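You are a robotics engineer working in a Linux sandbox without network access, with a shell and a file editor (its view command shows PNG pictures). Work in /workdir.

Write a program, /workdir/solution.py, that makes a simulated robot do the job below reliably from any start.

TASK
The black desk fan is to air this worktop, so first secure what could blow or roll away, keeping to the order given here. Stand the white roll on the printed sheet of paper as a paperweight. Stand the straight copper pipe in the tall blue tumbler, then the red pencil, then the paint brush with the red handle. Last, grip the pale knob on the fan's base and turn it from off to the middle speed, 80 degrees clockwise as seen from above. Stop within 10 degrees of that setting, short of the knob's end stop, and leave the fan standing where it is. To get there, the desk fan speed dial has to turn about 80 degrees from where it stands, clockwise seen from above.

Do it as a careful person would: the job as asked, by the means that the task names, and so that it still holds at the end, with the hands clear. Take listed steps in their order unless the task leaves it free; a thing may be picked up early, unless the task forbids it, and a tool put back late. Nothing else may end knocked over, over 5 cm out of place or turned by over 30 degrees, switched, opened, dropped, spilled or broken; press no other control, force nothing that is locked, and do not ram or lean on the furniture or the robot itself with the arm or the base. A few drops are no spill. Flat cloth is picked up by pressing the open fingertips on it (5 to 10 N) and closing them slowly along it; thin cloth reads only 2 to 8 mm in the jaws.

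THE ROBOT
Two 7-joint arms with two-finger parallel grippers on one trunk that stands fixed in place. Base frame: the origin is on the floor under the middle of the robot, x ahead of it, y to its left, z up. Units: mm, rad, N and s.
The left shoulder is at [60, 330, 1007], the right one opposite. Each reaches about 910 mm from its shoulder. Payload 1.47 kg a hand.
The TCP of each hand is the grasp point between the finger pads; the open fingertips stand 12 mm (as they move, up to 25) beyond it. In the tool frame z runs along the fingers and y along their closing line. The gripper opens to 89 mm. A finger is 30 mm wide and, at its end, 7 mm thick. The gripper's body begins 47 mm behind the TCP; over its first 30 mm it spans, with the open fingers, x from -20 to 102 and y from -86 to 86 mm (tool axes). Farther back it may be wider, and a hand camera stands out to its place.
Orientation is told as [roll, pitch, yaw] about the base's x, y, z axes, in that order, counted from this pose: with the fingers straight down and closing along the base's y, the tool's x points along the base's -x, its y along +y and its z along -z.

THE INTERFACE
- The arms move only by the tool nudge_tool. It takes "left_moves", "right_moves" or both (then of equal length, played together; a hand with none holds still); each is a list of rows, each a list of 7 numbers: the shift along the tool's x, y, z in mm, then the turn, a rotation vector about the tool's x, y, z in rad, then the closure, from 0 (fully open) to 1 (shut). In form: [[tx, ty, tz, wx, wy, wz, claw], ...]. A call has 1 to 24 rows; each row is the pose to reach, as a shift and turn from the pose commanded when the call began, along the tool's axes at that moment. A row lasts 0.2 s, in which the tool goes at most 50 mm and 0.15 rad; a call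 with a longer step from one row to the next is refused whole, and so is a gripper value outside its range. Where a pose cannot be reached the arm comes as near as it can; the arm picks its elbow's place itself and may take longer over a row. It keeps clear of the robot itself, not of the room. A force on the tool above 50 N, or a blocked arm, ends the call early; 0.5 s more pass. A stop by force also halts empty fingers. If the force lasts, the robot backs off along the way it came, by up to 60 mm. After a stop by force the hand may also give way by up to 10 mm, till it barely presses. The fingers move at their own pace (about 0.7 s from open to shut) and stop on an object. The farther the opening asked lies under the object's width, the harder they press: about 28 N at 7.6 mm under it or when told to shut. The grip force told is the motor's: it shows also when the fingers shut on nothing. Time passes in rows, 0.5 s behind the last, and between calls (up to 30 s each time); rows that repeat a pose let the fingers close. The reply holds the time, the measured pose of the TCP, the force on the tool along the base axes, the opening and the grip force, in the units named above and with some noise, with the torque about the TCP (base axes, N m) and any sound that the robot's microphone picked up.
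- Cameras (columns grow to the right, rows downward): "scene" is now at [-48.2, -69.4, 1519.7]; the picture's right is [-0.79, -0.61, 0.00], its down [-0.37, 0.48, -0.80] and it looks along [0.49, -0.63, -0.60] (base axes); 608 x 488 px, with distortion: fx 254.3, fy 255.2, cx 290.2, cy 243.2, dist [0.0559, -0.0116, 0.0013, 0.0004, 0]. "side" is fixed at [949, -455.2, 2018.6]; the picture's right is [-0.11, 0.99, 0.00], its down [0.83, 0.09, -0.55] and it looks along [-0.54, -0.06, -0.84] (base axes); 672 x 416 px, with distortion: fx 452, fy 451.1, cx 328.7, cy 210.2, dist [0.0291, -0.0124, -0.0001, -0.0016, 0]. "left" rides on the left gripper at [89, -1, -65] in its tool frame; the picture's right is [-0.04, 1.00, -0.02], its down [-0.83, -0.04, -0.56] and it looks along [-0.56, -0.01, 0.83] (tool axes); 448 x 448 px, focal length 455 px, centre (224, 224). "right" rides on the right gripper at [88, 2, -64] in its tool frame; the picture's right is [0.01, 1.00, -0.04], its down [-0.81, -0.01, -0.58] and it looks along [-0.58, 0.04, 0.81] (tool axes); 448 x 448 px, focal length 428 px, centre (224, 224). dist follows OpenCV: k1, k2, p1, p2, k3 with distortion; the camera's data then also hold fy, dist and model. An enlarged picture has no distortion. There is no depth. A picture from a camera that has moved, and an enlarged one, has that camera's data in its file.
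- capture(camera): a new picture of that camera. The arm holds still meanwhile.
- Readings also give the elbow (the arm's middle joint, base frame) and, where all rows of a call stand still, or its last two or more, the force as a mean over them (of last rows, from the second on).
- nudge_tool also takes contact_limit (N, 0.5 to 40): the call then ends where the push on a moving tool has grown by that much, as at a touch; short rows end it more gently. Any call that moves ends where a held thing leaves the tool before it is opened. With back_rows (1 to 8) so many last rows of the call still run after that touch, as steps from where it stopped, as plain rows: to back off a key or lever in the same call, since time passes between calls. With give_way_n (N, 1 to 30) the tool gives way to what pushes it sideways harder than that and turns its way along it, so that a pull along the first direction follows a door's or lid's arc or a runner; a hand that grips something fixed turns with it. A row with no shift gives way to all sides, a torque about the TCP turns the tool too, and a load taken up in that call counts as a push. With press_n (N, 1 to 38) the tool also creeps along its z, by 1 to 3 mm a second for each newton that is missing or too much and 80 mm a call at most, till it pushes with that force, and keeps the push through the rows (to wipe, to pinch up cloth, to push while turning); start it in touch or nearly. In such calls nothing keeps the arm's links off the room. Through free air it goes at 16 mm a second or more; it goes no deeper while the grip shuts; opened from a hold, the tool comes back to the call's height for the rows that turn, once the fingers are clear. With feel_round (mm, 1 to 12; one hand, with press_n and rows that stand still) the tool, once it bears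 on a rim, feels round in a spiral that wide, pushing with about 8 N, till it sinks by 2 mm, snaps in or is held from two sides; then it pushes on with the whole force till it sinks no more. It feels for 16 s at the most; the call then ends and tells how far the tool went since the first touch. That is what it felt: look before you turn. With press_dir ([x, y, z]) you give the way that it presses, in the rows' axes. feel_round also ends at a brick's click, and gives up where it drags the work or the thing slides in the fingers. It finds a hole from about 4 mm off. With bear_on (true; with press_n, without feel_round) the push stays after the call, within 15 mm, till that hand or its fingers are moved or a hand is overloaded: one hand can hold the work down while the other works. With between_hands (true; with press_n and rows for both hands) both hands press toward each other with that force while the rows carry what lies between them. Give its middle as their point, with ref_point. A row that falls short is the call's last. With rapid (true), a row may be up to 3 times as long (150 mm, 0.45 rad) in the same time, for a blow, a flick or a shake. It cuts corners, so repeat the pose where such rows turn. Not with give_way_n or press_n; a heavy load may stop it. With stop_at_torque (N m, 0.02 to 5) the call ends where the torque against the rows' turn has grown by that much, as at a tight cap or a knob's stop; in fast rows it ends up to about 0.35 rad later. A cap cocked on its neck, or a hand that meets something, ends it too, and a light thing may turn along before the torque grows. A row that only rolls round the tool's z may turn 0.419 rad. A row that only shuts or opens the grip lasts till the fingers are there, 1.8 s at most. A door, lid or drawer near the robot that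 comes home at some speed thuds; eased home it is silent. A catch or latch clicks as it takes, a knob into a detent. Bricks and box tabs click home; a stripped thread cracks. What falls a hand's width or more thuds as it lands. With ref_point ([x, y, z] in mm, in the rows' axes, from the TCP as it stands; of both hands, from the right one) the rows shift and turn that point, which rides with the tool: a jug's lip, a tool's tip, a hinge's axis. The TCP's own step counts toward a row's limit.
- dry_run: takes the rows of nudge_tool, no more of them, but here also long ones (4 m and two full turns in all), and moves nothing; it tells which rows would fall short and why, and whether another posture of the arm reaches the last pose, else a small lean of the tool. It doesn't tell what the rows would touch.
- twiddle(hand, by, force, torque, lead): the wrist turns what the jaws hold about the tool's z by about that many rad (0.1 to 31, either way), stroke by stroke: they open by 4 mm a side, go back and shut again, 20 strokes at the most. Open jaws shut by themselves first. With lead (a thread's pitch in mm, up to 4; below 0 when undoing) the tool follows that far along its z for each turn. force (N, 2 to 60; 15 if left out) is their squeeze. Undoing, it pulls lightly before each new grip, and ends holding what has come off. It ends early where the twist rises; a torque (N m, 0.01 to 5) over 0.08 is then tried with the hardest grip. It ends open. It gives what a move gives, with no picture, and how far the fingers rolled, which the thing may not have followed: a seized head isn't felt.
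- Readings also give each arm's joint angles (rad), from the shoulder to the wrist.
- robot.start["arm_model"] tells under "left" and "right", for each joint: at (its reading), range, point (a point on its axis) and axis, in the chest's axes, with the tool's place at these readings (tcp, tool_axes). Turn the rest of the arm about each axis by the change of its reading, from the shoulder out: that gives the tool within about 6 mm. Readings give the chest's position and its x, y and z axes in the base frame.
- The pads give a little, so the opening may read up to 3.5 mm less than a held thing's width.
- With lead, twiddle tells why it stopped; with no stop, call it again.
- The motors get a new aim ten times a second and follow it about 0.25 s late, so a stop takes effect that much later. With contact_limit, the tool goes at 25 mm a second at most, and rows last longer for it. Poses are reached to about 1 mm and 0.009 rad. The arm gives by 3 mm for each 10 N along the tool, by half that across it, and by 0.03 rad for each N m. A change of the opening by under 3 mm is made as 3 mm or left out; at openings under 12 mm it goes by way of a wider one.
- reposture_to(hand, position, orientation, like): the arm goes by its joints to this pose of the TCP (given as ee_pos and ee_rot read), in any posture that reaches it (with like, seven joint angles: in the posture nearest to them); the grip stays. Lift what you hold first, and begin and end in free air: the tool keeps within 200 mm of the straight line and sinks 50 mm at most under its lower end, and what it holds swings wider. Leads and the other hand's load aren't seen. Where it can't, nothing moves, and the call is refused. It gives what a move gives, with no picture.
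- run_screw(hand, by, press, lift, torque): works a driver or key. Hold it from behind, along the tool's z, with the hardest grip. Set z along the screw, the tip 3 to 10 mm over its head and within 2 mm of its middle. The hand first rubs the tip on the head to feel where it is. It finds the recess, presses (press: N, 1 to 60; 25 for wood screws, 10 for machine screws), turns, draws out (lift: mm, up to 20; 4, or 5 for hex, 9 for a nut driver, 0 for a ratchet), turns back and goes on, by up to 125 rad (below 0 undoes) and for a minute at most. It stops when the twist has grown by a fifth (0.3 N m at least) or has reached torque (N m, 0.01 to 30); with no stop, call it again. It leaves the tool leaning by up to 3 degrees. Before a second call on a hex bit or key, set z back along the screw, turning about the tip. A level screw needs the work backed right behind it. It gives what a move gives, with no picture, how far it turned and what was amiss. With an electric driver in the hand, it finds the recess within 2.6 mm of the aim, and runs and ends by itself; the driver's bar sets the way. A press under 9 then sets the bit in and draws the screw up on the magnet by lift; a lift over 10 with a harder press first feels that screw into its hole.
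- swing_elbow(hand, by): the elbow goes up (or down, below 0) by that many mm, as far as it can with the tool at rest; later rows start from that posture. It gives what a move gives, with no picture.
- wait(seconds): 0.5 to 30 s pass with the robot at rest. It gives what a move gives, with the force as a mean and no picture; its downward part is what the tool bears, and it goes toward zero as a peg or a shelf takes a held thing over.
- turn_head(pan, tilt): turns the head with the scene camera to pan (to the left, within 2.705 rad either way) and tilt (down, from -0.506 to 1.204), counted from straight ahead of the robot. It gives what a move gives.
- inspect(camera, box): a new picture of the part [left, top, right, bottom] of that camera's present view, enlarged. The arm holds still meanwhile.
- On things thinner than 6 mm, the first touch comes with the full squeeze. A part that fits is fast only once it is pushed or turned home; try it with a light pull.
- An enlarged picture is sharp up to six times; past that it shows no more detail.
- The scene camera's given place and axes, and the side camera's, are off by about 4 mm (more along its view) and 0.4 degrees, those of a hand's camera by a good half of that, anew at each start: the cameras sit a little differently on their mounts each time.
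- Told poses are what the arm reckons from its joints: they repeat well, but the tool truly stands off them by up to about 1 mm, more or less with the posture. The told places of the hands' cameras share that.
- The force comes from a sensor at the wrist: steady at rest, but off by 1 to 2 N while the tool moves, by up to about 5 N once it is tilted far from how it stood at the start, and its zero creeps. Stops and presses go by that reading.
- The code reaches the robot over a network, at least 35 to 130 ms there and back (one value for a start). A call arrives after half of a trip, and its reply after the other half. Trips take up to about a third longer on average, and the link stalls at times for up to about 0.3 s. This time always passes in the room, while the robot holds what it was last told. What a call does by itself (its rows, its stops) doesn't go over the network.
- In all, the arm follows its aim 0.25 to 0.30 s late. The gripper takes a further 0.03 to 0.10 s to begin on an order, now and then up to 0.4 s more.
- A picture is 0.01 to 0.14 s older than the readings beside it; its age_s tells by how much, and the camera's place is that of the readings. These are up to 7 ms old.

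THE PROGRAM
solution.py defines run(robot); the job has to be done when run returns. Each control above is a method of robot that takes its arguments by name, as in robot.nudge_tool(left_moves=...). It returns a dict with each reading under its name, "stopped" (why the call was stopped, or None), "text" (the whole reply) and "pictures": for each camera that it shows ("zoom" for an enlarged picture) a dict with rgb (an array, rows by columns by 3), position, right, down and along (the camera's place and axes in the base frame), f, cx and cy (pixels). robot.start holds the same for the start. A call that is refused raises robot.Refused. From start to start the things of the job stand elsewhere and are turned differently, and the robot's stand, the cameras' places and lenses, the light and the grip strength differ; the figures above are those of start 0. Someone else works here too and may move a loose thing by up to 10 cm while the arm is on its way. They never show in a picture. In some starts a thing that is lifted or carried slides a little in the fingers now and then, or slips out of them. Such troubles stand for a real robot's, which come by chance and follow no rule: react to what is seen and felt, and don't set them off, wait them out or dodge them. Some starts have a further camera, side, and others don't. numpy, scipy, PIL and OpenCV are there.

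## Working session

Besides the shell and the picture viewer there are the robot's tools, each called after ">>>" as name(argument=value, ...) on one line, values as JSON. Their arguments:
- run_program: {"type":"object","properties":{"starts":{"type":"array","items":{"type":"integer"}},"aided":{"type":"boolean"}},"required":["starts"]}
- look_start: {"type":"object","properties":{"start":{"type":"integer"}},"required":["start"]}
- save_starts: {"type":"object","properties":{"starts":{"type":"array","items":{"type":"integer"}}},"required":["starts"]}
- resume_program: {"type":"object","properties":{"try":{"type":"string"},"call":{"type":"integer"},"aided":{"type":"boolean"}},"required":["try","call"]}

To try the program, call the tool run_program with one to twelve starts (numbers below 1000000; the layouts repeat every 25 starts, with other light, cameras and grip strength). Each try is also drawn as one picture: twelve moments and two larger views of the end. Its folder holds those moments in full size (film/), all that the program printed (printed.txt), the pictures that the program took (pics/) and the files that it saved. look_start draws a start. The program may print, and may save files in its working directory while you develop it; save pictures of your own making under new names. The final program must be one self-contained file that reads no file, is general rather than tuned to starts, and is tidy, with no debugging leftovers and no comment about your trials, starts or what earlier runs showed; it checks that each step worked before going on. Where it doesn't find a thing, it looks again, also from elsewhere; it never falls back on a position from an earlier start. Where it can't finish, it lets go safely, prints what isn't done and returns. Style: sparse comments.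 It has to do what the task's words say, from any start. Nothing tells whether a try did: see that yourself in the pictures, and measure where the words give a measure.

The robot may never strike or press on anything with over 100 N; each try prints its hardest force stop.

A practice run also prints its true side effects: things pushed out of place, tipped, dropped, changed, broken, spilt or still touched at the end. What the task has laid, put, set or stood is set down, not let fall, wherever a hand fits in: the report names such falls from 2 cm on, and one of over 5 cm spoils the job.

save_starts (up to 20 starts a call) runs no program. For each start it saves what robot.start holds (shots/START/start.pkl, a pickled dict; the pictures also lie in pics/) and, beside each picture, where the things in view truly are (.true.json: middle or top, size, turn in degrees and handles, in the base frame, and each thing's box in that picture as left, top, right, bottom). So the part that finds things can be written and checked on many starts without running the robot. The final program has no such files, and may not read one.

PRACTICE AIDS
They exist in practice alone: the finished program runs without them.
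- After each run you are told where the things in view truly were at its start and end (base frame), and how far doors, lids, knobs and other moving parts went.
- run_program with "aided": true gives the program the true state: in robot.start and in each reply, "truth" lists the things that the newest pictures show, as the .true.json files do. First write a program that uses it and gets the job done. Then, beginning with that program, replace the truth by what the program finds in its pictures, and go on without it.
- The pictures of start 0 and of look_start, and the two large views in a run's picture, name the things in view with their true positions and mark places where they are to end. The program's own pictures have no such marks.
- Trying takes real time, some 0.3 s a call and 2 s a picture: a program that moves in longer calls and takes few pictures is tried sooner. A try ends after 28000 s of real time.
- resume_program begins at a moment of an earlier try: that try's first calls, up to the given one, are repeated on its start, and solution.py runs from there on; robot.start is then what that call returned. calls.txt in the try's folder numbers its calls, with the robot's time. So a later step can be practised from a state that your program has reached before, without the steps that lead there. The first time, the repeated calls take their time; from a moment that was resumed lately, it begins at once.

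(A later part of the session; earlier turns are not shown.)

```bash
cd /workdir && wc -l src/*.py && cat src/a_geometry.py src/b_body.py src/c_world.py
```

```text
  126 src/a_geometry.py
  108 src/b_body.py
  167 src/c_world.py
  360 src/d_motion.py
   29 src/e_stereo.py
  297 src/f_vision.py
  240 src/g_plan.py
  163 src/h_look.py
  263 src/i_job.py
 1753 total
"""Weigh the sheet down, stand pipe, pencil and brush in the tumbler, then set the fan's knob.

Lengths are in mm, angles in rad; poses are 4 x 4 matrices in the base frame.
"""
from contextlib import contextmanager, suppress
from dataclasses import dataclass, replace
from functools import partial
from itertools import product

import cv2
import numpy as np
from scipy import ndimage
from scipy.optimize import least_squares
from scipy.spatial.transform import Rotation

SIDES = ("left", "right")
FULL_GAP = 89.0
UP = np.array([0.0, 0.0, 1.0])
FINGERS_DOWN = np.diag([-1.0, 1.0, -1.0])
rad = np.radians


class Trouble(Exception):
    """A step did not work out."""


class NoWay(Trouble):
    """An arm cannot get where it should."""


class Missing(Trouble):
    """A thing was not found."""


class Refusal(Trouble):
    """The robot refused a call."""


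# ---------------------------------------------------------------- geometry

def norm(v):
    return np.linalg.norm(v, axis=-1)


def unit(v):
    v = np.asarray(v, float)
    return v / np.maximum(norm(v), 1e-12)[..., None]


def turn(vector):
    return Rotation.from_rotvec(vector).as_matrix()


def turn_vector(matrix):
    return Rotation.from_matrix(matrix).as_rotvec()


def heading(angle):
    return np.stack([np.cos(angle), np.sin(angle), np.zeros_like(angle, float)], -1)


def bearing(v):
    return np.arctan2(v[..., 1], v[..., 0])


def wrapped(angle, period=2 * np.pi):
    return (angle + period / 2) % period - period / 2


def pose_of(position, axes=np.eye(3)):
    pose = np.eye(4)
    pose[:3, :3], pose[:3, 3] = axes, position
    return pose


def apply(pose, points):
    return np.asarray(points, float) @ pose[:3, :3].T + pose[:3, 3]


def shifted(pose, by):
    return pose_of(by) @ pose


def turned_about(pose, point, vector):
    axes = turn(vector)
    return pose_of(point - axes @ point, axes) @ pose


def between(a, b, steps):
    """The poses that follow a on the straight way to b."""
    twist = turn_vector(b[:3, :3] @ a[:3, :3].T)
    return [pose_of(a[:3, 3] + (b[:3, 3] - a[:3, 3]) * k, turn(twist * k) @ a[:3, :3])
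            for k in np.arange(1, steps + 1) / steps]


def tool_axes(azimuth, tilt, camera_up=False):
    """The fingers lean by tilt from straight down toward azimuth and close on a level line."""
    axes = turn(UP * azimuth) @ turn([0, -tilt, 0]) @ FINGERS_DOWN
    return axes @ np.diag([-1.0, -1.0, 1.0]) if camera_up else axes


def camera_pose(eye, target, roll=0.0):
    along = unit(target - eye)
    right = unit(np.cross(along, UP))
    return pose_of(eye, np.c_[right, np.cross(along, right), along] @ turn(UP * roll))


def roll_pitch_yaw(axes):
    turned = axes @ FINGERS_DOWN
    yaw = bearing(turned[:, 0])
    rest = turn(-UP * yaw) @ turned
    return [float(np.arctan2(-rest[1, 2], rest[1, 1])), float(np.arctan2(-rest[2, 0], rest[0, 0])), float(yaw)]


def knuckle_angle(gap):
    return np.arcsin((gap / 2 - 9) / 55)


def tip_length(gap):
    """How far the fingertips stand beyond the TCP."""
    return 55 * np.cos(knuckle_angle(gap)) - 30


def box_distance(*outside):
    """Signed distance to a box, from how far a point lies outside it along each axis."""
    return np.sqrt(sum(np.maximum(d, 0) ** 2 for d in outside)) + np.minimum(np.maximum.reduce(outside), 0)
# ---------------------------------------------------------------- the robot's body

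# Balls (link, x, y, z, radius) round the upright right arm, from its shoulder; the left is its mirror image.
ARM_BALLS = np.array([
    [0, 0, 0, -160, 58], [0, 0, 0, -80, 56], [0, 0, 0, 0, 62],
    [1, 0, 80, 0, 58], [1, 0, 82, 60, 56], [1, 0, 75, 115, 56], [1, 0, 0, 110, 56], [1, 0, 0, 170, 52],
    [2, 10, 0, 225, 52], [2, 52, 25, 293, 54], [2, 52, -25, 293, 52],
    [3, 52, -75, 293, 52], [3, 15, -80, 338, 48], [3, -25, -70, 385, 52], [3, -25, 0, 385, 52], [3, -25, 0, 440, 48],
    [4, -25, 0, 490, 48], [4, -25, -45, 540, 42], [4, -25, -68, 590, 40], [4, -25, -62, 635, 45],
    [5, -25, 20, 635, 49], [5, -25, -20, 635, 45], [5, -65, 0, 630, 48], [5, -101, 0, 628, 48], [5, -101, 0, 675, 44],
], float)
TRUNK_BALLS = np.array([[-105, 0, z, 50] for z in range(800, 1450, 70)] + [[-105, 0, 1540, 135]], float)
ELBOW_BALLS = range(8, 20)
FINGER_BALLS = 16


def hand_balls(gap, camera):
    """Balls (x, y, z, radius) round the hand in the tool frame; those of the fingers come last."""
    half, tip, angle = gap / 2, tip_length(gap), knuckle_angle(gap) + 0.455
    middle = [[0, 0, -170, 44], [-40, 0, -114, 22], [-40, 0, -97, 22], [60, 0, -112, 14],
              [*apply(camera, [0, 0, -16]), 21]]
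    paired = [[0, 45, -168, 14], [0, 12, -140, 40], [0, 22, -105, 36], [0, 28, -72, 29],
              [0, 35 + 47 * np.sin(angle), -91 + 47 * np.cos(angle), 12],
              [0, half + 26, tip - 63, 12], [0, half + 11, tip - 48, 11],
              [0, half + 7, tip - 32, 9], [0, half + 7, tip - 18, 9]]
    paired += [[x, half + 3.5, tip - back, 4] for x in (-12, 12) for back in (4, 20, 37)]
    return np.array(middle + [[x, s * y, z, r] for x, y, z, r in paired for s in (-1, 1)])


def ball_gaps(a, a_radii, b, b_radii):
    """For each posture, the least gap between two sets of balls."""
    squares = (a ** 2).sum(-1)[..., None] + (b ** 2).sum(-1)[..., None, :] - 2 * a @ np.swapaxes(b, -1, -2)
    return (np.sqrt(np.maximum(squares, 0)) - a_radii[:, None] - b_radii).min((-1, -2))


class Chain:
    """The kinematics of one arm, for many postures at once."""

    def __init__(self, start, side):
        model = start["arm_model"][side]
        chest = pose_of(start["chest position"], np.array(start["chest axes"]).T)
        self.low, self.high = np.array(model["range"]).T
        self.points = apply(chest, model["point"])
        self.axes = unit(np.array(model["axis"]) @ chest[:3, :3].T)
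        upright = self.links(-np.array([model["at"]]))[0]
        self.tool = upright[6] @ chest @ pose_of(model["tcp"], turn(turn_vector(np.array(model["tool_axes"]).T)))
        self.points = np.array([apply(link, p) for link, p in zip(upright, self.points)])
        self.axes = np.array([link[:3, :3] @ a for link, a in zip(upright, self.axes)])
        self.shoulder = self.points[1]
        self.sense = np.sign(self.axes[0, 2])

    def links(self, q):
        links = np.zeros((len(q), 7, 4, 4))
        axes = turn((q[:, :, None] * self.axes).reshape(-1, 3)).reshape(-1, 7, 3, 3)
        links[..., :3, :3], links[..., 3, 3] = axes, 1
        links[..., :3, 3] = self.points - (axes @ self.points[:, :, None])[..., 0]
        for j in range(1, 7):
            links[:, j] = links[:, j - 1] @ links[:, j]
        return links

    def pose(self, q):
        poses = self.links(np.atleast_2d(q))[:, 6] @ self.tool
        return poses[0] if np.ndim(q) == 1 else poses

    def balls(self, q, on_tool):
        links = self.links(q)
        upright = np.r_[ARM_BALLS[:, 1:4] * [1, self.sense, 1] + self.shoulder, apply(self.tool, on_tool[:, :3])]
        owner = np.r_[ARM_BALLS[:, 0], np.full(len(on_tool), 6)]
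        parts = [upright[owner == j] @ links[:, j, :3, :3].transpose(0, 2, 1) + links[:, j, None, :3, 3]
                 for j in range(7)]
        return np.concatenate(parts, 1), np.r_[ARM_BALLS[:, 4], on_tool[:, 3]]

    def step(self, q, goals):
        links = self.links(q)
        tool = links[:, 6] @ self.tool
        axes = (links[..., :3, :3] @ self.axes[:, :, None])[..., 0]
        points = (links[..., :3, :3] @ self.points[:, :, None])[..., 0] + links[..., :3, 3]
        rates = np.concatenate([np.cross(axes, tool[:, None, :3, 3] - points) / 300, axes], 2)
        miss = np.c_[(goals[:, :3, 3] - tool[:, :3, 3]) / 300,
                     turn_vector(goals[:, :3, :3] @ tool[:, :3, :3].transpose(0, 2, 1))]
        change = (rates @ np.linalg.solve(rates.transpose(0, 2, 1) @ rates + 4e-4 * np.eye(6), miss[..., None]))[..., 0]
        change /= np.maximum(1, np.abs(change).max(1, keepdims=True) / 0.5)
        return np.clip(q + change, self.low + 0.04, self.high - 0.04), norm(miss) * 300

    def solve(self, q, goals, rounds=30):
        """Postures near q that reach the goals, and which of them do."""
        q, miss = np.array(q, float), np.full(len(q), np.inf)
        goals = np.broadcast_to(goals, (len(q), 4, 4))
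        for _ in range(rounds):
            todo = miss > 0.3
            if not todo.any():
                break
            q[todo], miss[todo] = self.step(q[todo], goals[todo])
        return q, miss < 1.0

    def guesses(self, goals, rng):
        """Random elbow-up postures that face the goals."""
        wrist = goals[:, :3, 3] - 240 * goals[:, :3, 2] - self.shoulder
        q = rng.uniform([-0.5, 0, -0.9, 0.9, -2.8, -0.8, -2.8], [0.5, 1.1, 0.9, 1.9, 2.8, 1.6, 2.8], (len(goals), 7))
        cramped = norm(wrist[:, :2]) < 250
        q[cramped, :4] = rng.uniform([-2.5, -1.2, -2.5, 1.8], [2.5, 1.6, 2.5, 2.9], (cramped.sum(), 4))
        q[:, 0] = wrapped(q[:, 0] + self.sense * bearing(wrist))
        return q

    def strain(self, q):
        """A cost for nearing a joint's limit or full stretch."""
        spare = np.minimum(q - self.low, self.high - q)
        return (np.maximum(0, 1 - spare / 0.35) ** 2).sum(-1) * 2 + np.maximum(0, 1 - (q[..., 3] - 0.5) / 0.35) ** 2
# ---------------------------------------------------------------- what is known of the worktop

ROUND = ("roll", "tumbler")
RODS = ("pipe", "pencil", "brush")
USUAL_SIZE = {"roll": [71, 71, 96], "sheet": [208, 147, 0.5], "tumbler": [73, 73, 180],
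              "pipe": [120, 14, 14], "pencil": [126, 13, 7], "brush": [220, 51, 17]}
TUMBLER_WALL = 3.5
KNOB_SHARE = 0.081


@dataclass
class Thing:
    """Its frame lies on the worktop under its middle, x along its length. The fan's lies under the knob."""
    name: str
    pose: np.ndarray
    size: np.ndarray

    @property
    def foot(self):
        return self.pose[:3, 3]

    @property
    def middle(self):
        return apply(self.pose, [0, 0, self.size[2] / 2])

    @property
    def yaw(self):
        return bearing(self.pose[:3, 0])

    @property
    def upright(self):
        return self.pose[2, 2] > 0.9

    def at(self, foot, yaw):
        return replace(self, pose=pose_of(foot, turn(UP * yaw)))

    def corners(self):
        if self.name in ROUND:
            ring = heading(np.linspace(0, 2 * np.pi, 40, endpoint=False)) / 2
        else:
            ring = np.array([[-1, -1, 0], [1, -1, 0], [1, 1, 0], [-1, 1, 0]]) / 2
        return apply(self.pose, np.r_[ring, ring + UP] * self.size)

    def footprint(self):
        return apply(self.pose, [[x, y, 0] for x, y in product(np.linspace(-0.5, 0.5, 7), (-0.4, 0.4))] * self.size)

    def balls(self):
        length, width, height = self.size
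        if self.name in ROUND:
            centres = [[x * width / 5, y * width / 5, z * height] for x, y, z in product((-1, 1), (-1, 1), (0.25, 0.5, 0.8))]
            radii = np.full(len(centres), height / 4)
        else:
            radii = np.linspace(width / 2, height * 0.7, 8)
            centres = [[x, 0, height / 2] for x in np.linspace(radii[0] / 2 - length / 2, length / 2 - 6, 8)]
        return np.c_[apply(self.pose, centres), radii]

    def distance(self, points):
        x, y, z = np.moveaxis((points - self.foot) @ self.pose[:3, :3], -1, 0)
        length, width, height = self.size
        if self.name == "fan":
            return fan_distance(x / height, y / height, z / height) * height
        if self.name == "knob":
            return box_distance(np.hypot(x, y) - 1.1 * width, z - height)
        if self.name == "tumbler":
            return box_distance(np.abs(np.hypot(x, y) - (width - TUMBLER_WALL) / 2) - TUMBLER_WALL / 2, z - height)
        if self.name == "roll":
            return box_distance(np.hypot(x, y) - width / 2, np.abs(z - height / 2) - height / 2)
        return box_distance(np.abs(x) - length / 2, np.abs(y) - width / 2, z - height)


def fan_distance(x, y, z):
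    """Distance to base, column, motor and guard in units of the fan's height; the fan faces along x."""
    off_axis = np.hypot(y, z - 0.665)
    return np.minimum.reduce([
        box_distance(np.hypot(x + 0.16, y) - 0.26, z - 0.04),
        box_distance(np.hypot(x + 0.15, y) - 0.055, z - 0.6),
        box_distance(off_axis - 0.15, np.abs(x + 0.3) - 0.15),
        box_distance(off_axis - 0.335, np.abs(x + 0.07) - 0.02),
        box_distance(off_axis - 0.215, np.abs(x + 0.07)) - 0.11])


def knob_of(fan):
    """The knob's frame lies on its pedestal, x along its ridge."""
    width = KNOB_SHARE * fan.size[2]
    return Thing("knob", shifted(fan.pose, 1.13 * width * UP), width * np.array([1, 1, 0.81]))


class Worktop:
    """A grid over the worktop: its extent, where it is bare, and the other things that stand on it."""
    CELL = 10.0

    def __init__(self, level, points, plain):
        self.origin = np.r_[points[:, :2].min(0) - 150, level]
        cells = np.round(self.cells(points)).astype(int)
        shape, flat = tuple(cells.max(0)[:2] + 15), np.abs(points[:, 2] - level) < 30

        def count(chosen):
            return np.bincount(np.ravel_multi_index(cells[chosen, :2].T, shape), minlength=np.prod(shape)).reshape(shape)

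        heights = np.zeros(shape)
        np.maximum.at(heights, tuple(cells[:, :2].T), points[:, 2] - level)
        heights = ndimage.grey_opening(heights, 3)
        self.heights = heights * (heights > 50)
        self.seen = ndimage.binary_opening(ndimage.binary_closing(count(flat) > 0), iterations=2)
        self.littered = count(flat & ~plain) > 0.3 * count(flat)
        extent = ndimage.binary_fill_holes(ndimage.binary_closing(self.seen | (self.heights > 0), iterations=6))
        self.inland = (ndimage.distance_transform_edt(extent) - ndimage.distance_transform_edt(~extent)) * self.CELL
        self.points = np.dstack([*np.indices(shape), np.zeros(shape)]) * self.CELL + self.origin
        self.free = self.bare = None
        self.discount([])

    def cells(self, points):
        return (points - self.origin) / self.CELL

    def discount(self, things):
        """Take out what belongs to things that have a model of their own."""
        for thing in things:
            self.littered[thing.distance(self.points) < 25] = False
            if thing.name == "fan":
                self.heights[thing.distance(self.points + self.heights[..., None] * UP) < 60] = 0
            elif thing.name in ROUND:
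                self.heights[(thing.distance(self.points) < 35) & (self.heights < thing.size[2] + 50)] = 0
        empty = (np.arange(50) * self.CELL > self.heights[..., None]) | (self.heights[..., None] == 0)
        self.free = (ndimage.distance_transform_edt(empty) - 0.5) * self.CELL
        self.bare = ndimage.distance_transform_edt(self.seen & ~self.littered & (self.heights == 0)) * self.CELL

    def sample(self, grid, points, beyond=0.0):
        cells = np.moveaxis(self.cells(np.atleast_2d(points)), -1, 0)[:grid.ndim]
        return ndimage.map_coordinates(grid, cells, float, order=1, cval=beyond).reshape(points.shape[:-1])


class World:
    def __init__(self, shoulders):
        self.shoulders = shoulders
        self.level = None
        self.things = {}
        self.leads = {}
        self.doubted = []
        self.worktop = None

    @contextmanager
    def keeping_off(self, thing, growth):
        self.things["berth"] = Thing("block", thing.pose, thing.size + growth)
        try:
            yield
        finally:
            del self.things["berth"]

    def reach(self, points):
        return np.minimum(*[norm(points - shoulder) for shoulder in self.shoulders])

    def inland(self, points):
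        """How far each point lies within the worktop's edge."""
        return self.worktop.sample(self.worktop.inland, points, -500.0)

    def distance(self, points, skip=()):
        distances = [thing.distance(points) for name, thing in self.things.items() if name not in (*skip, "sheet")]
        return np.minimum.reduce(distances + [self.worktop.sample(self.worktop.free, points, 500.0)])

    def spare(self, points, skip=()):
        """How much bare worktop there is round each point."""
        distances = [thing.distance(points) for name, thing in self.things.items() if name not in skip]
        return np.minimum.reduce(distances + [self.worktop.sample(self.worktop.bare, points)])

    def spots(self, radius, skip=()):
        points = self.worktop.points.reshape(-1, 3) * [1, 1, 0] + self.level * UP
        return points[self.spare(points, skip) > radius]
```

```bash
cd /workdir && cat src/d_motion.py src/e_stereo.py
```

```text
# ---------------------------------------------------------------- moving an arm

PARKED = np.array([0, -0.35, 0, 0.6, 0, 1.2, 0])
JOINT_WEIGHTS = np.array([1, 1, 0.7, 0.7, 0.4, 0.4, 0.2])
# Clearances go in fives: links from the room, hand from things, hand over the worktop, arm from itself, from the rest.
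AMPLE_ROOM = np.array([100.0, 30, 2, 6, 30])
TRAVEL_ROOM = np.array([45.0, 25, 25, 5, 25])
UNSEEN_TOP = 1440.0
TOUCH = 4.0
EMPTY_GAP = 4.0


class Picture:
    def __init__(self, data):
        self.rgb, self.f = np.asarray(data["rgb"], np.uint8), data["f"]
        self.eye = np.asarray(data["position"], float)
        self.axes = turn(turn_vector(np.c_[data["right"], data["down"], data["along"]]))
        self.lens = np.array([[self.f, 0, data["cx"] - 0.5], [0, self.f, data["cy"] - 0.5], [0, 0, 1]])
        self.shape = self.rgb.shape[:2]
        self.hidden = np.zeros(self.shape, np.uint8)
        self.grey = None

    def pixels(self):
        return np.indices(self.shape)[::-1].reshape(2, -1).T

    def depth(self, points):
        return (points - self.eye) @ self.axes[:, 2]

    def project(self, points):
        seen = (points - self.eye) @ self.axes @ self.lens.T
        return seen[..., :2] / np.maximum(seen[..., 2:], 1)

    def shows(self, points, border=0):
        pixels = self.project(points)
        inside = (pixels >= border) & (pixels < np.array(self.shape[::-1]) - 1 - border)
        return inside.all(-1) & (self.depth(points) > 20)

    def rays(self, pixels):
        return np.c_[pixels, np.ones(len(pixels))] @ np.linalg.inv(self.lens).T @ self.axes.T

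    def on_level(self, pixels, level):
        rays = self.rays(pixels)
        return self.eye + rays * (level - self.eye[2]) / np.minimum(rays[:, 2:], -1e-3)

    def cover(self, points):
        """The mask of the points' convex hull."""
        hull = cv2.convexHull(np.round(self.project(points) * 8).astype(np.int32))
        return cv2.fillConvexPoly(np.zeros(self.shape, np.uint8), hull, 1, shift=3)

    def hide(self, centres, radii):
        shell = unit([d for d in product((-1, 0, 1), repeat=3) if any(d)])
        for centre, radius in zip(centres, radii):
            if self.depth(centre) > radius + 25:
                self.hidden |= self.cover(centre + shell * radius * 1.15)

    def balance(self, world):
        """Take the worktop's grey from this picture, if enough of it shows."""
        points = self.on_level(self.pixels()[::97], world.level)
        sights = self.eye + np.linspace(0, 1, 40)[:, None, None] * (points - self.eye)
        bare = (world.spare(points) > 5) & (world.distance(sights).min(0) > 10) & (self.hidden.ravel()[::97] == 0)
        if bare.mean() > 0.06:
            self.grey = np.median(self.rgb.reshape(-1, 3)[::97][bare], 0).astype(np.float32) + 0.1
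        return bare.mean() > 0.06


class Body:
    def __init__(self, robot):
        self.robot, self.readings, self.rng = robot, dict(robot.start), np.random.default_rng(0)
        chains = [Chain(robot.start, side) for side in SIDES]
        self.world = World([chain.shoulder for chain in chains])
        self.arms = [Arm(self, side, chain) for side, chain in zip(SIDES, chains)]

    def call(self, control, **arguments):
        try:
            reply = getattr(self.robot, control)(**arguments)
        except self.robot.Refused as refusal:
            raise Refusal(f"{control} was refused: {refusal}") from None
        self.readings.update(reply)
        return reply

    def approach(self, ways, gap, skip=(), extras=0.0):
        """Bring an arm to the last pose of the cheapest of the ways listed for it; returns the arm and the way's index."""
        options = []
        for arm, own in ways.items():
            costs, postures = arm.track(own, gap, skip)
            options += [(cost, arm, k, postures[k]) for k, cost in enumerate(costs + extras) if np.isfinite(cost)]
        for _, arm, k, posture in sorted(options, key=lambda option: option[0])[:9:4]:
            with suppress(NoWay):
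                arm.go(posture, gap)
                return arm, k
        raise NoWay("no arm gets there")


def joint_distance(a, b):
    return norm((a - b) * JOINT_WEIGHTS)


class Router:
    """Joins two postures by straight ways of the joints. A load stays low and over the worktop, within the leeway."""

    def __init__(self, arm, goal, leeway, caution):
        self.arm, self.world, self.ends = arm, arm.world, np.array([arm.q, goal])
        room = self.room(self.ends)
        self.end_room, self.midway_room = np.minimum(room - 1.5, 0.7 * caution * room), caution * TRAVEL_ROOM
        self.most_stray = self.strays(self.ends).max(0) + leeway

    def room(self, q):
        return self.arm.room(q, self.arm.gap, self.arm.load, other_q=None)

    def strays(self, q):
        """For each posture, how far the load is toward the worktop's edge and up."""
        if not self.arm.load:
            return np.zeros((len(q), 2))
        middle = (self.arm.chain.pose(q) @ np.r_[self.arm.load.middle, 1])[:, :3]
        return np.maximum(np.c_[-self.world.inland(middle), middle[:, 2] - self.world.level], [-90, 0])

    def fits(self, q):
        """Away from the way's ends, more clearance is wanted."""
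        wanted = (self.end_room + 0.6 * self.midway_room * joint_distance(q[:, None], self.ends)[..., None]).min(1)
        return (self.room(q) >= np.minimum(wanted, self.midway_room)).all(1) & (self.strays(q) <= self.most_stray).all(1)

    def clear(self, a, b):
        q = np.linspace(a, b, int(np.abs(a - b).max() / 0.035) + 2)
        return self.fits(q[::6]).all() and self.fits(q).all()

    def extend(self, paths, via):
        for k in sorted({0, np.argmin([joint_distance(path[-1], via) for path in paths])}):
            if self.clear(paths[k][-1], via):
                paths.append(paths[k] + [via])
                return True
        return False

    def shorten(self, path):
        if len(path) == 1:
            return []
        k = next(k for k in reversed(range(len(path))) if k == 1 or self.clear(path[0], path[k]))
        return [path[k]] + self.shorten(path[k:])

    def route(self):
        (start, goal), chain, rng = self.ends, self.arm.chain, self.arm.rng
        if self.clear(start, goal):
            return [goal]
        out, back = [[start]], [[goal]]
        for spread in (0.15, 0.3, 0.6, 0.2, 1.0, 0.4):
            vias = rng.dirichlet([0.7, 0.7, 2 * spread], 300) @ [start, goal, PARKED] + rng.normal(0, spread, (300, 7))
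            vias = np.clip(vias, chain.low + 0.15, chain.high - 0.15)
            vias = vias[self.fits(vias) & (vias[:, 3] > 0.55)]
            for via in vias[np.argsort(joint_distance(vias[:, None], self.ends).sum(1))][:80]:
                if self.extend(out, via) & self.extend(back, via):
                    return self.shorten(out[-1] + back[-1][-2::-1])
        return []


class Arm:
    def __init__(self, body, side, chain):
        self.body, self.world, self.rng, self.side, self.chain = body, body.world, body.rng, side, chain
        picture = Picture(body.readings["pictures"][side])
        self.camera = np.linalg.inv(self.pose) @ pose_of(picture.eye, picture.axes)
        self.frame = picture.shape
        self.mount_error = None
        self.grey = np.full(3, 85, np.float32)
        self.closure = 0.0
        self.load = None

    def reading(self, name):
        return np.array(self.body.readings[f"{self.side}_{name}"], float)

    @property
    def q(self):
        return self.reading("joint angles")

    @property
    def gap(self):
        return float(self.reading("finger_gap"))

    @property
    def pose(self):
        axes = Rotation.from_euler("xyz", self.reading("ee_rot")).as_matrix() @ FINGERS_DOWN
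        return pose_of(self.reading("ee_pos"), axes)

    @property
    def other(self):
        return next(arm for arm in self.body.arms if arm is not self)

    def balls(self, q=None):
        centres, radii = self.chain.balls(np.atleast_2d(self.q if q is None else q), hand_balls(self.gap, self.camera))
        return centres[0], radii

    def room(self, q, gap, load=None, skip=(), other_q=PARKED):
        """For each posture, the five clearances beyond the safety margins. The hand may touch the skipped things."""
        hand = hand_balls(gap, self.camera)
        centres, radii = self.chain.balls(q, hand if load is None else np.r_[hand, load.balls()])
        links, padded = len(ARM_BALLS), radii.copy()
        padded[:links] += 14
        padded[links:links + len(hand) - FINGER_BALLS] += 4
        if self.world.level is None:
            x, y, _ = self.chain.shoulder
            off_trunk = np.hypot(centres[..., 0] - x, np.maximum(np.abs(centres[..., 1]) - abs(y), 0))
            over = beside = np.maximum(centres[..., 2] - UNSEEN_TOP, 270 - off_trunk) - padded
        else:
            over = centres[..., 2] - self.world.level - padded + 2
            beside = np.c_[self.world.distance(centres[:, :links]), self.world.distance(centres[:, links:], skip)] - padded
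            beside[:, ELBOW_BALLS] -= 14

        def gaps(a, b):
            return ball_gaps(centres[:, a], radii[a], centres[:, b], radii[b])

        rest, rest_radii = self.other.balls(other_q)
        return np.c_[np.minimum(beside[:, 3:links].min(1), over[:, 7:links].min(1)),
                     beside[:, links:].min(1),
                     over[:, links:].min(1),
                     np.minimum(gaps(slice(18, None), slice(0, 8)), gaps(slice(links, None), slice(8, 17))) - 5,
                     ball_gaps(centres, radii, np.r_[rest, TRUNK_BALLS[:, :3]], np.r_[rest_radii, TRUNK_BALLS[:, 3]]) - 15]

    def track(self, ways, gap, skip=(), tries=10):
        """For each series of tool poses: its cost (inf if it can't be followed) and the posture at its last pose."""
        ways = np.asarray(ways)
        costs, postures = np.full(len(ways), np.inf), np.zeros((len(ways), 7))
        wrists = ways[:, 0, :3, 3] - 247 * ways[:, 0, :3, 2]
        index = np.repeat(np.flatnonzero(norm(wrists - self.chain.shoulder) < 722), tries)
        q = self.chain.guesses(ways[index, 0], self.rng)
        q[::tries] = self.q
        room, strain = np.ones(len(q)), np.zeros(len(q))
        for k in range(ways.shape[1]):
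            onward, reached = self.chain.solve(q, ways[index, k], 8 if k else 30)
            stride = np.abs(onward - q).max(1) * (k > 0)
            good = reached & (stride < 0.6)
            if not good.any():
                return costs, postures
            room[good] = np.minimum(room[good], (self.room(onward[good], gap, None, skip) / AMPLE_ROOM).min(1))
            strain = np.maximum(strain, self.chain.strain(onward) + 3 * stride ** 2)
            index, q, room, strain = [each[good & (room >= 0)] for each in (index, onward, room, strain)]
        efforts = strain + 2 * (1 - room) ** 3 + 0.15 * joint_distance(q, self.q)
        for k in np.argsort(-efforts):
            costs[index[k]], postures[index[k]] = efforts[k], q[k]
        return costs, postures

    def swing(self, goal, splits=4):
        """Go straight by the joints, in legs that keep the tool near its chord."""
        poses = self.chain.pose(np.linspace(self.q, goal, 13))
        way = poses[:, :3, 3]
        bulge, sag = norm(way - np.linspace(way[0], way[-1], 13)).max(), way[[0, -1], 2].min() - way[:, 2].min()
        if bulge < 130 and sag < 30:
            with suppress(Refusal):
                reply = self.body.call("reposture_to", hand=self.side, position=way[-1].tolist(),
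                                       orientation=roll_pitch_yaw(poses[-1, :3, :3]), like=goal.tolist())
                if reply["stopped"]:
                    raise Trouble(f"the arm was stopped: {reply['stopped']}")
                if norm(self.balls()[0] - self.balls(goal)[0]).max() > 45:
                    raise NoWay("the arm took another posture than planned")
                return
        if not splits:
            raise NoWay("the arm finds no way")
        for leg in ((self.q + goal) / 2, goal):
            self.swing(leg, splits - 1)

    def travel(self, goal):
        for leeway, caution in [(45, 1), (150, 0.8)] * bool(self.load) + [(np.inf, 1), (np.inf, 0.5)]:
            route = Router(self, goal, leeway, caution).route()
            for q in route:
                self.swing(q)
            if route:
                return
        raise NoWay("no clear way for the arm")

    def park(self):
        if norm(self.pose[:3, 3] - self.chain.pose(PARKED)[:3, 3]) > 20:
            self.travel(PARKED)

    def go(self, goal, gap):
        self.other.park()
        if not self.load and abs(self.gap - gap) > 3:
            self.jaws(gap)
        self.travel(goal)

    def rise(self):
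        """Draw the arm up over its shoulder before anything has been seen."""
        raised = PARKED.copy()
        raised[0], raised[6] = self.chain.sense * bearing(self.pose[:3, 3] - self.chain.shoulder), 0.8 * self.q[6]
        self.swing(raised)
        self.swing(PARKED)

    def follow(self, poses, **options):
        """Pass through the poses, one row each; tells why the arm stopped early."""
        for first in range(0, len(poses), 24):
            part = np.array(poses[first:first + 24])
            rows = [[*map(float, step[:3, 3]), *map(float, turn_vector(step[:3, :3])), self.closure]
                    for step in np.linalg.inv(self.pose) @ part]
            stopped = self.body.call("nudge_tool", **{f"{self.side}_moves": rows}, **options)["stopped"]
            if stopped or norm(self.pose[:3, 3] - part[-1, :3, 3]) > 8:
                return stopped or "it fell short"
        return None

    def line(self, *goals, pace=25.0, **options):
        poses = [self.pose]
        for goal in goals:
            angle = norm(turn_vector(goal[:3, :3] @ poses[-1][:3, :3].T))
            poses += between(poses[-1], goal, int(max(norm((goal - poses[-1])[:3, 3]) / pace, angle / 0.1)) + 1)
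        return self.follow(poses[1:], **options)

    def move(self, *goals, **options):
        stopped = self.line(*goals, **options)
        if stopped:
            raise Trouble(f"the hand was stopped: {stopped}")

    def feel(self, *goals, pace=5.0):
        """Move gently; tells why the arm stopped early, as at a touch."""
        return self.line(*goals, pace=pace, contact_limit=TOUCH)

    def lower(self, goal, doubt):
        """Sink till something is touched, slowly near the goal; tells how far over it the hand stopped."""
        if not self.feel(shifted(goal, doubt * UP)):
            self.feel(shifted(goal, -doubt * UP), pace=1.2)
        return self.pose[2, 3] - goal[2, 3]

    @contextmanager
    def leaving_by(self, *poses):
        try:
            yield
        finally:
            self.line(*poses, pace=15)

    def jaws(self, gap):
        self.closure = float(np.clip(1 - gap / FULL_GAP, 0, 1))
        self.body.call("nudge_tool", **{f"{self.side}_moves": [[0, 0, 0, 0, 0, 0, self.closure]] * 3})

    def forget_load(self):
        """The load is gone from the hand: expect it on the worktop below."""
        thing, self.load = replace(self.load, pose=self.pose @ self.load.pose), None
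        self.world.things[thing.name] = thing.at([*thing.middle[:2], self.world.level], thing.yaw)

    def check_load(self):
        if self.gap < EMPTY_GAP:
            raise Trouble(f"the {self.load.name} slipped out of the fingers")

    def picture(self, zoom=1):
        if zoom == 1:
            data = self.body.call("capture", camera=self.side)["pictures"][self.side]
        else:
            box = [int(size * (1 + sign / zoom) / 2) for sign in (-1, 1) for size in self.frame[::-1]]
            data = self.body.call("inspect", camera=self.side, box=box)["pictures"]["zoom"]
        picture = Picture(data)
        if self.mount_error is not None:
            picture.eye = picture.eye + picture.axes[:, :2] @ self.mount_error
        for arm in self.body.arms:
            picture.hide(*arm.balls())
        picture.hide(TRUNK_BALLS[:, :3], TRUNK_BALLS[:, 3])
        for sign in (-1, 1):
            finger = product((-18, 18), sign * (self.gap / 2 + np.array([-1.5, 9])), tip_length(self.gap) + np.array([2.5, -40]))
            picture.hidden |= picture.cover(apply(self.pose, list(finger)))
        if self.load:
            picture.hidden |= picture.cover(apply(self.pose, self.load.corners()))
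        picture.grey = self.grey
        if self.world.worktop and picture.balance(self.world):
            self.grey = picture.grey
        return picture

    def aim(self, camera):
        """The tool pose that gives the hand's camera that pose."""
        return camera @ np.linalg.inv(self.camera)
# ---------------------------------------------------------------- depth from pairs of pictures

def stereo_depth(a, b, nearest=190.0):
    """The depth of each pixel of a, or nan."""
    x = unit(b.eye - a.eye)
    y = unit(np.cross(a.axes[:, 2], x))
    axes, f = np.c_[x, y, np.cross(x, y)], a.f
    span = int(f * norm(b.eye - a.eye) / nearest) // 16 * 16 + 16
    rays = a.rays(a.pixels()) @ axes
    flat = f * rays[:, :2] / rays[:, 2:]
    centre = [span, 0] - flat.min(0)
    lens = np.array([[f, 0, centre[0]], [0, f, centre[1]], [0, 0, 1]])
    size = tuple(int(v) + 2 for v in flat.max(0) + centre)
    pair = [cv2.warpPerspective(cv2.GaussianBlur(p.rgb, (0, 0), 0.7), lens @ axes.T @ p.axes @ np.linalg.inv(p.lens), size)
            for p in (a, b)]
    matcher = cv2.StereoSGBM_create(0, span, 5, P1=300, P2=2400, disp12MaxDiff=1, preFilterCap=63, uniquenessRatio=8,
                                    speckleWindowSize=40, speckleRange=1, mode=cv2.STEREO_SGBM_MODE_HH)
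    columns, rows = np.round(flat + centre).astype(int).T
    disparity = matcher.compute(*pair)[rows, columns] / 16
    return f * norm(b.eye - a.eye) / np.where(disparity > 1, disparity, np.nan) / rays[:, 2]


def cloud_of(pictures):
    """The points on which both other pictures agree with the middle one, and their colours."""
    before, middle, after = pictures
    first, second = stereo_depth(middle, before), stereo_depth(middle, after)
    good = (np.abs(first - second) < 0.025 * first) & (middle.hidden.ravel() == 0)
    points = middle.eye + middle.rays(middle.pixels()) * (first + second)[:, None] / 2
    return points[good], middle.rgb.reshape(-1, 3)[good]
```

```bash
cd /workdir && cat src/f_vision.py
```

```text
# ---------------------------------------------------------------- finding things in pictures

COLOUR = {"roll": "white", "sheet": "white", "tumbler": "blue", "pipe": "copper", "pencil": "red", "brush": "red"}
COLOURED_SHARE = {"pipe": 1.0, "pencil": 0.84, "brush": 0.57}
ROLL_HOLE = 0.44
MOUTH = np.array([[x, y, 1] for x, y in product(np.linspace(-0.36, 0.36, 19), repeat=2) if np.hypot(x, y) < 0.37])
FLOOR = MOUTH * [0.88, 0.88, 0.03]


@dataclass
class Sighting:
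    thing: Thing
    misfit: float


def colour_mask(picture, colour):
    """Colours are judged against the worktop's grey."""
    shades = cv2.GaussianBlur(picture.rgb.astype(np.float32), (0, 0), 0.8) / picture.grey
    r, g, b = np.moveaxis(shades, -1, 0)
    most, least = shades.max(-1), shades.min(-1)
    saturation, hue = (most - least) / (most + 0.05), (g - b) / (r - least + 1e-3)
    warm = (r == most) & (r > 0.4)
    masks = {"white": (least > 1.5) & (saturation < 0.2),
             "blue": b - np.maximum(r, g) > 0.08 * (b + 0.05),
             "copper": warm & (saturation > 0.3) & (hue > 0.2) & (hue < 0.65),
             "red": warm & (saturation > 0.33) & (hue > -0.35) & (hue <= 0.2)}
    return (masks[colour] & (picture.hidden == 0)).astype(np.uint8)


def disc(radius):
    return cv2.getStructuringElement(cv2.MORPH_ELLIPSE, (2 * max(1, round(radius)) + 1,) * 2)


def blobs(picture, mask, least=25):
    """For each larger patch of the mask: its pixels, and whether it is wholly in view."""
    blind = cv2.dilate(picture.hidden, disc(2), borderType=cv2.BORDER_CONSTANT, borderValue=1)
    outlines = cv2.findContours(mask, cv2.RETR_EXTERNAL, cv2.CHAIN_APPROX_SIMPLE)[0]
    for outline in sorted(outlines, key=cv2.contourArea)[-8:]:
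        patch = cv2.drawContours(np.zeros_like(mask), [outline], 0, 1, -1)
        if patch.sum() >= least:
            yield np.argwhere(patch)[:, ::-1], not (patch & blind).any()


def fit_rod(picture, name, pixels, level):
    size = np.array(USUAL_SIZE[name], float)
    points = picture.on_level(pixels, level + 0.6 * size[2])
    centre = points.mean(0)
    axis = np.linalg.eigh(np.cov(points.T))[1][:, 2]
    along, across = (points - centre) @ axis, (points - centre) @ np.cross(UP, axis)
    low, high = np.percentile(along, [0.5, 99.5])
    centre += axis * (low + high) / 2
    size[:2], misfit = ((high - low) / COLOURED_SHARE[name], across.std() * 12 ** 0.5 - 2), 0.0
    if name == "brush":
        parts = np.array_split(across[np.argsort(along)], 8)
        widths = np.array([np.ptp(part) for part in parts]) + 3 * picture.depth(centre) / picture.f
        axis, size[1] = axis * (1 if widths[0] > widths[-1] else -1), max(widths[[0, -1]])
        centre -= axis * (size[0] - high + low) / 2
        misfit = max(0, widths[1:-1].min() / size[1] - 0.55) / 0.25
    return Thing(name, None, size).at([*centre[:2], level], bearing(axis)), misfit


def fit_sheet(picture, name, pixels, level, behind=0):
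    points = picture.on_level(cv2.convexHull(pixels.astype(np.int32))[:, 0], level)
    centre, sides, angle = cv2.minAreaRect(points[:, :2].astype(np.float32))
    sheet = Thing(name, None, np.array([max(sides), min(sides), 0.5]))
    sheet = sheet.at([*centre, level], rad(angle if sides[0] > sides[1] else angle + 90))
    return sheet, abs(1 - len(pixels) / max((picture.cover(sheet.corners()) > behind).sum(), 1)) / 0.15


def fit_cylinder(picture, name, pixels, level):
    """Match the reach of a standing cylinder's outline in all directions."""
    directions = heading(np.linspace(0, 2 * np.pi, 36, endpoint=False))[:, :2].T
    reach = (pixels @ directions).max(0)
    width, _, height = USUAL_SIZE[name]
    guess = picture.on_level(pixels.mean(0)[None], level + height / 2)[0]
    scale = picture.depth(guess) / picture.f

    def model(p):
        return Thing(name, pose_of([p[0], p[1], level]), p[[2, 2, 3]])

    def misses(p):
        return np.r_[((picture.project(model(p).corners()) @ directions).max(0) - reach) * scale,
                     (p[2] - width) / 10, (p[3] - p[2] * height / width) / 3]

    fit = least_squares(misses, [*guess[:2], width, height], loss="soft_l1", max_nfev=20)
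    filled = len(pixels) / max(picture.cover(model(fit.x).corners()).sum(), 1)
    return model(fit.x), max(np.abs(fit.fun).mean() / 2.5, (1 - filled) / 0.25)


def fit_roll(picture, name, pixels, level):
    """Its outline can be much the same standing or lying; the hole on top tells that it stands."""
    roll, misfit = fit_cylinder(picture, name, pixels, level)
    hole = picture.cover(roll.foot + roll.size * UP + 8 * heading(np.arange(7.0)))
    return roll, misfit + ((hole & colour_mask(picture, "white")).sum() > 0.5 * hole.sum())


def slopes(picture, blur, floor):
    """The brightness slope down and to the right, nearing length 1 where it is well over the floor."""
    shades = np.sqrt(picture.rgb.mean(2, np.float32))
    slope = np.array([ndimage.gaussian_filter(shades, blur, order) * blur for order in ((1, 0), (0, 1))])
    return slope / (np.hypot(*slope) + floor)


def roll_edges():
    """Points on the edges of a roll of size 1 seen from x, their directions, and which show only with the end face."""
    ring = heading(rad(np.arange(-75, 285, 15))) / 2
    flanks = [heading(rad(side)) / 2 + z * UP for side, z in product((-84, 84), np.linspace(-0.45, 0.45, 10))]
    points = np.r_[ring[:11] - UP / 2, ring + UP / 2, ring[::2] * ROLL_HOLE + UP / 2]
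    directions = np.r_[unit(np.cross(UP, points)), [UP] * len(flanks)]
    return np.r_[points, flanks], directions, np.repeat([False, True, False], [22, 25, len(flanks)])


def edge_support(picture, slope, middles, axes, sizes):
    """For each guess at the roll, how well its edges follow those of the picture."""
    points, directions, on_face = roll_edges()
    facing = ((picture.eye - middles) * axes).sum(1, keepdims=True)
    across = unit(np.cross(axes, picture.eye - middles))
    frames = np.stack([np.cross(across, axes), across, axes * np.sign(facing)], 1)
    points = middles[:, None] + (points * sizes[:, None]) @ frames
    pixels = picture.project(points)
    x, y = unit(picture.project(points + directions @ frames) - pixels).T
    down, right = [ndimage.map_coordinates(part * (picture.hidden == 0), pixels.T[::-1], order=1) for part in slope]
    support = np.abs(right * y - down * x) - np.abs(right * x + down * y)
    return np.average(support.T, 1, ~on_face | (np.abs(facing) > sizes[:, 2:]))


def trace_roll(pictures, world, rng):
    """Find the roll, standing or lying, by its edges in several pictures; this also works against the white sheet."""
    size = world.things["roll"].size if "roll" in world.things else np.array(USUAL_SIZE["roll"])
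    white = np.concatenate([picture.on_level(np.argwhere(filled_mask(picture, "roll"))[:, ::-1], world.level + 40)
                            for picture in pictures])
    white = white[(world.inland(white) > -120) & (world.reach(white) < 1020)]
    if not len(white):
        return []

    def rolls(guesses):
        x, y, yaw, scale, lying = guesses.T
        middles = np.c_[x, y, world.level + scale * np.where(lying, size[0], size[2]) / 2]
        return middles, np.where(lying[:, None], heading(yaw), UP), scale[:, None] * size

    count = 16000
    guesses = np.c_[rng.choice(white[:, :2], count), rng.uniform(0, np.pi, count), np.ones(count), rng.random(count) < 0.85]
    for blur, spread in ((3.5, 5), (2.5, 2.5), (1.8, 1.2), (1.4, 0.5), (1.4, 0)):
        support = np.array([edge_support(picture, slopes(picture, blur, 0.04), *rolls(guesses)) for picture in pictures])
        best = np.argsort(-support.sum(0))[:80]
        guesses = np.repeat(guesses[best], 40, 0) + spread * rng.normal(0, [1, 1, 0.025, 0.003, 0], (3200, 5))
    middle, axis, size = [part[0] for part in rolls(guesses)]
    roll = Thing("roll", pose_of(middle - axis * size[2] / 2, turn(np.cross(UP, axis) * np.pi / 2)), size)
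    second, first = np.sort(np.r_[0, support[:, best[0]]])[-2:]
    return [Sighting(roll, max((1 - second) / 0.55, (0.58 - first) / 0.04))]


def filled_mask(picture, name):
    """Print, holes and the tumbler's dim inside are filled in."""
    mask = cv2.morphologyEx(colour_mask(picture, COLOUR[name]), cv2.MORPH_CLOSE, disc(1))
    for outline in cv2.findContours(mask, cv2.RETR_EXTERNAL, cv2.CHAIN_APPROX_SIMPLE)[0]:
        cv2.drawContours(mask, [cv2.convexHull(outline) if name == "tumbler" else outline], 0, 1, -1)
    return mask


def shown_share(picture, thing, granted=1):
    """The share of the thing's place in the picture that has its colour, with so many more pixels granted."""
    length, width, height = thing.size
    if thing.name in RODS:
        coloured = length * COLOURED_SHARE[thing.name]
        middle = pose_of([(length - coloured) / 2 * (thing.name == "brush"), 0, 0])
        thing = Thing(thing.name, thing.pose @ middle, np.array([coloured, min(width, 12), height]))
    place = picture.cover(thing.corners()) > picture.hidden
    near = cv2.dilate(filled_mask(picture, thing.name), disc(5 * picture.f / norm(picture.eye - thing.middle)))
    return (near[place].sum() + granted) / (place.sum() + granted)


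def sightings(picture, name, world):
    """What may be the named thing, the likeliest first. A misfit under 1 is a sure sighting."""
    usual, per_mm = np.array(USUAL_SIZE[name]), picture.f / max(picture.eye[2] - world.level, 200)
    if name in RODS:
        mask, fit = cv2.morphologyEx(colour_mask(picture, COLOUR[name]), cv2.MORPH_CLOSE, disc(3 * per_mm)), fit_rod
    else:
        mask, fit = filled_mask(picture, name), {"sheet": fit_sheet, "tumbler": fit_cylinder, "roll": fit_roll}[name]
        if name == "sheet" and "roll" in world.things and picture.shows(world.things["roll"].middle):
            behind = cv2.dilate(picture.cover(world.things["roll"].corners()), disc(5 * per_mm))
            mask, fit = mask & (1 - behind), partial(fit_sheet, behind=behind)
        mask = cv2.morphologyEx(mask, cv2.MORPH_OPEN, disc(7 * per_mm))
    found = []
    for pixels, whole in blobs(picture, mask):
        if picture.rays(pixels)[:, 2].max() < -0.15:
            thing, misfit = fit(picture, name, pixels, world.level)
            if world.inland(thing.foot) > -120 and world.reach(thing.foot) < 1020:
                misfit = max(misfit, (np.abs(thing.size - usual) / (0.12 * usual + 5)).max())
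                found.append(Sighting(thing, misfit + (0 if whole else 1)))
    return sorted(found, key=lambda sighting: sighting.misfit)


def inside_colours(picture, tumbler, grid, blur):
    columns, rows = picture.project(tumbler.foot + grid * tumbler.size).T
    shades = np.log(cv2.GaussianBlur(picture.rgb.astype(np.float32), (0, 0), blur) / picture.grey + 0.1)
    return np.array([ndimage.map_coordinates(shades[..., k], [rows, columns], order=1) for k in range(3)]).T


def mouth_view(picture, tumbler):
    colours = inside_colours(picture, tumbler, MOUTH, 3)
    return colours - colours.mean()


def floor_clutter(picture, tumbler):
    """How surely something covers each point of the tumbler's floor, which looks dark grey where it is bare."""
    colours = inside_colours(picture, tumbler, FLOOR, 1.5)
    oddness = norm(colours - colours.mean(1, keepdims=True)) + np.maximum(0, colours.mean(1) + 0.8)
    return np.clip((oddness - np.percentile(oddness, 15)) / 0.1 - 0.3, 0, 1)


def shows_more(before, after):
    """Whether the later view of the mouth has colours that were not at or near their place before."""
    changes = np.where(norm(MOUTH[:, None] - MOUTH) < 0.085, norm(after[:, None] - before), np.inf).min(1)
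    return np.percentile(changes, 95) > 0.25


def knob_outline(picture, knob):
    ring = heading(np.linspace(0, 2 * np.pi, 40))
    parts = np.r_[0.5 * ring, 0.475 * ring + 0.42 * UP], np.array(list(product((-0.46, 0.46), (-0.12, 0.12), (0.42, 0.81))))
    drum, ridge = [picture.cover(apply(knob.pose, part * knob.size[0])) for part in parts]
    return drum | ridge


def edge_flux(picture, blur):
    """Summed over a patch, this gives how much of the patch's outline runs along an edge from dark to pale."""
    down, right = slopes(picture, blur, 0.4)
    return -np.float32(np.gradient(down, axis=0) + np.gradient(right, axis=1))


def fit_knob(picture, fan):
    """Match the outline of the knob and its ridge, anywhere in the picture."""
    per_mm = picture.f / picture.depth(fan.foot)

    def match(flux, scale, twist):
        scaled = replace(fan, size=fan.size * scale).at(fan.foot, fan.yaw + twist)
        knob = knob_of(scaled)
        outline = knob_outline(picture, knob)
        left, top, width, height = cv2.boundingRect(outline)
        if not width:
            return -np.inf, fan
        scores = cv2.matchTemplate(flux, np.float32(outline[top:top + height, left:left + width]), cv2.TM_CCORR)
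        _, score, _, corner = cv2.minMaxLoc(scores)
        foot = picture.on_level([picture.project(knob.foot) + corner - [left, top]], knob.foot[2])[0]
        return score / (1.6 * (width + height)), scaled.at([*foot[:2], fan.foot[2]], scaled.yaw)

    for blur, growth, twists in ((0.9, 0.05, range(-90, 90, 12)), (0.5, 0.02, range(-90, 90, 6)), (0.3, 0.008, range(-7, 8))):
        flux = edge_flux(picture, max(blur * per_mm, 0.8))
        score, fan = max((match(flux, 1 + growth * k, twist) for k in range(-2, 3) for twist in rad(twists)),
                         key=lambda result: result[0])
    return Sighting(knob_of(fan), max((1 - score) / 0.45, abs(fan.size[2] / 400 - 1) / 0.2))


def fit_fan(points, level):
    """The fan is the tallest thing on the worktop."""
    heights = points[:, 2] - level
    high = points[(heights > 320) & (heights < 480)]
    if len(high) < 100:
        return None
    some = high[::len(high) // 300 + 1]
    crown = some[np.argmax((norm(some[:, None] - some) < 90).sum(1))]
    height = np.percentile(high[norm(high - crown) < 130, 2], 97) - level
    near = np.unique(np.round(points[(norm((points - crown)[:, :2]) < 190) & (heights > 215)] / 10), axis=0) * 10

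    def model(p):
        return Thing("fan", None, np.full(3, p[3])).at([p[0], p[1], level] + 0.07 * p[3] * heading(p[2]), p[2])

    fits = [least_squares(lambda p: model(p).distance(near) + 6, [*crown[:2], yaw, height], loss="cauchy", f_scale=8,
                          x_scale=[10, 10, 0.1, 10], max_nfev=25) for yaw in np.arange(8) * np.pi / 4]
    return model(min(fits, key=lambda fit: fit.cost).x)


def chart(world, triples):
    """Fill the world from the survey's pictures."""
    clouds = [cloud_of(triple) for triple in triples]
    points = np.concatenate([points for points, _ in clouds])
    near = norm(points[:, :2]) < 1450
    counts, edges = np.histogram(points[near, 2], np.arange(600, 1200, 5))
    world.level = edges[np.argmax(ndimage.gaussian_filter1d(counts, 2))] + 2.5
    plain = []
    for cloud, colours in clouds:
        flat = np.abs(cloud[:, 2] - world.level) < 20
        shades = colours / np.median(colours[flat] if flat.any() else [[1, 1, 1]], 0)
        plain.append(((shades > 0.55) & (shades < 1.5)).all(1))
    kept = near & (points[:, 2] > world.level - 30)
    world.worktop = Worktop(world.level, points[kept], np.concatenate(plain)[kept])
    pictures = [picture for triple in triples for picture in triple[::2]]
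    pictures = [picture for picture in pictures if picture.balance(world)]
    for name in USUAL_SIZE:
        found = sorted((s for picture in pictures for s in sightings(picture, name, world)), key=lambda s: s.misfit)
        world.leads[name] = found
        if found and found[0].misfit < 2:
            world.things[name] = found[0].thing
    fan = fit_fan(points[kept & (world.inland(points) > 0)], world.level)
    if fan:
        world.things.update(fan=fan, knob=knob_of(fan))
    world.worktop.discount(world.things.values())
```

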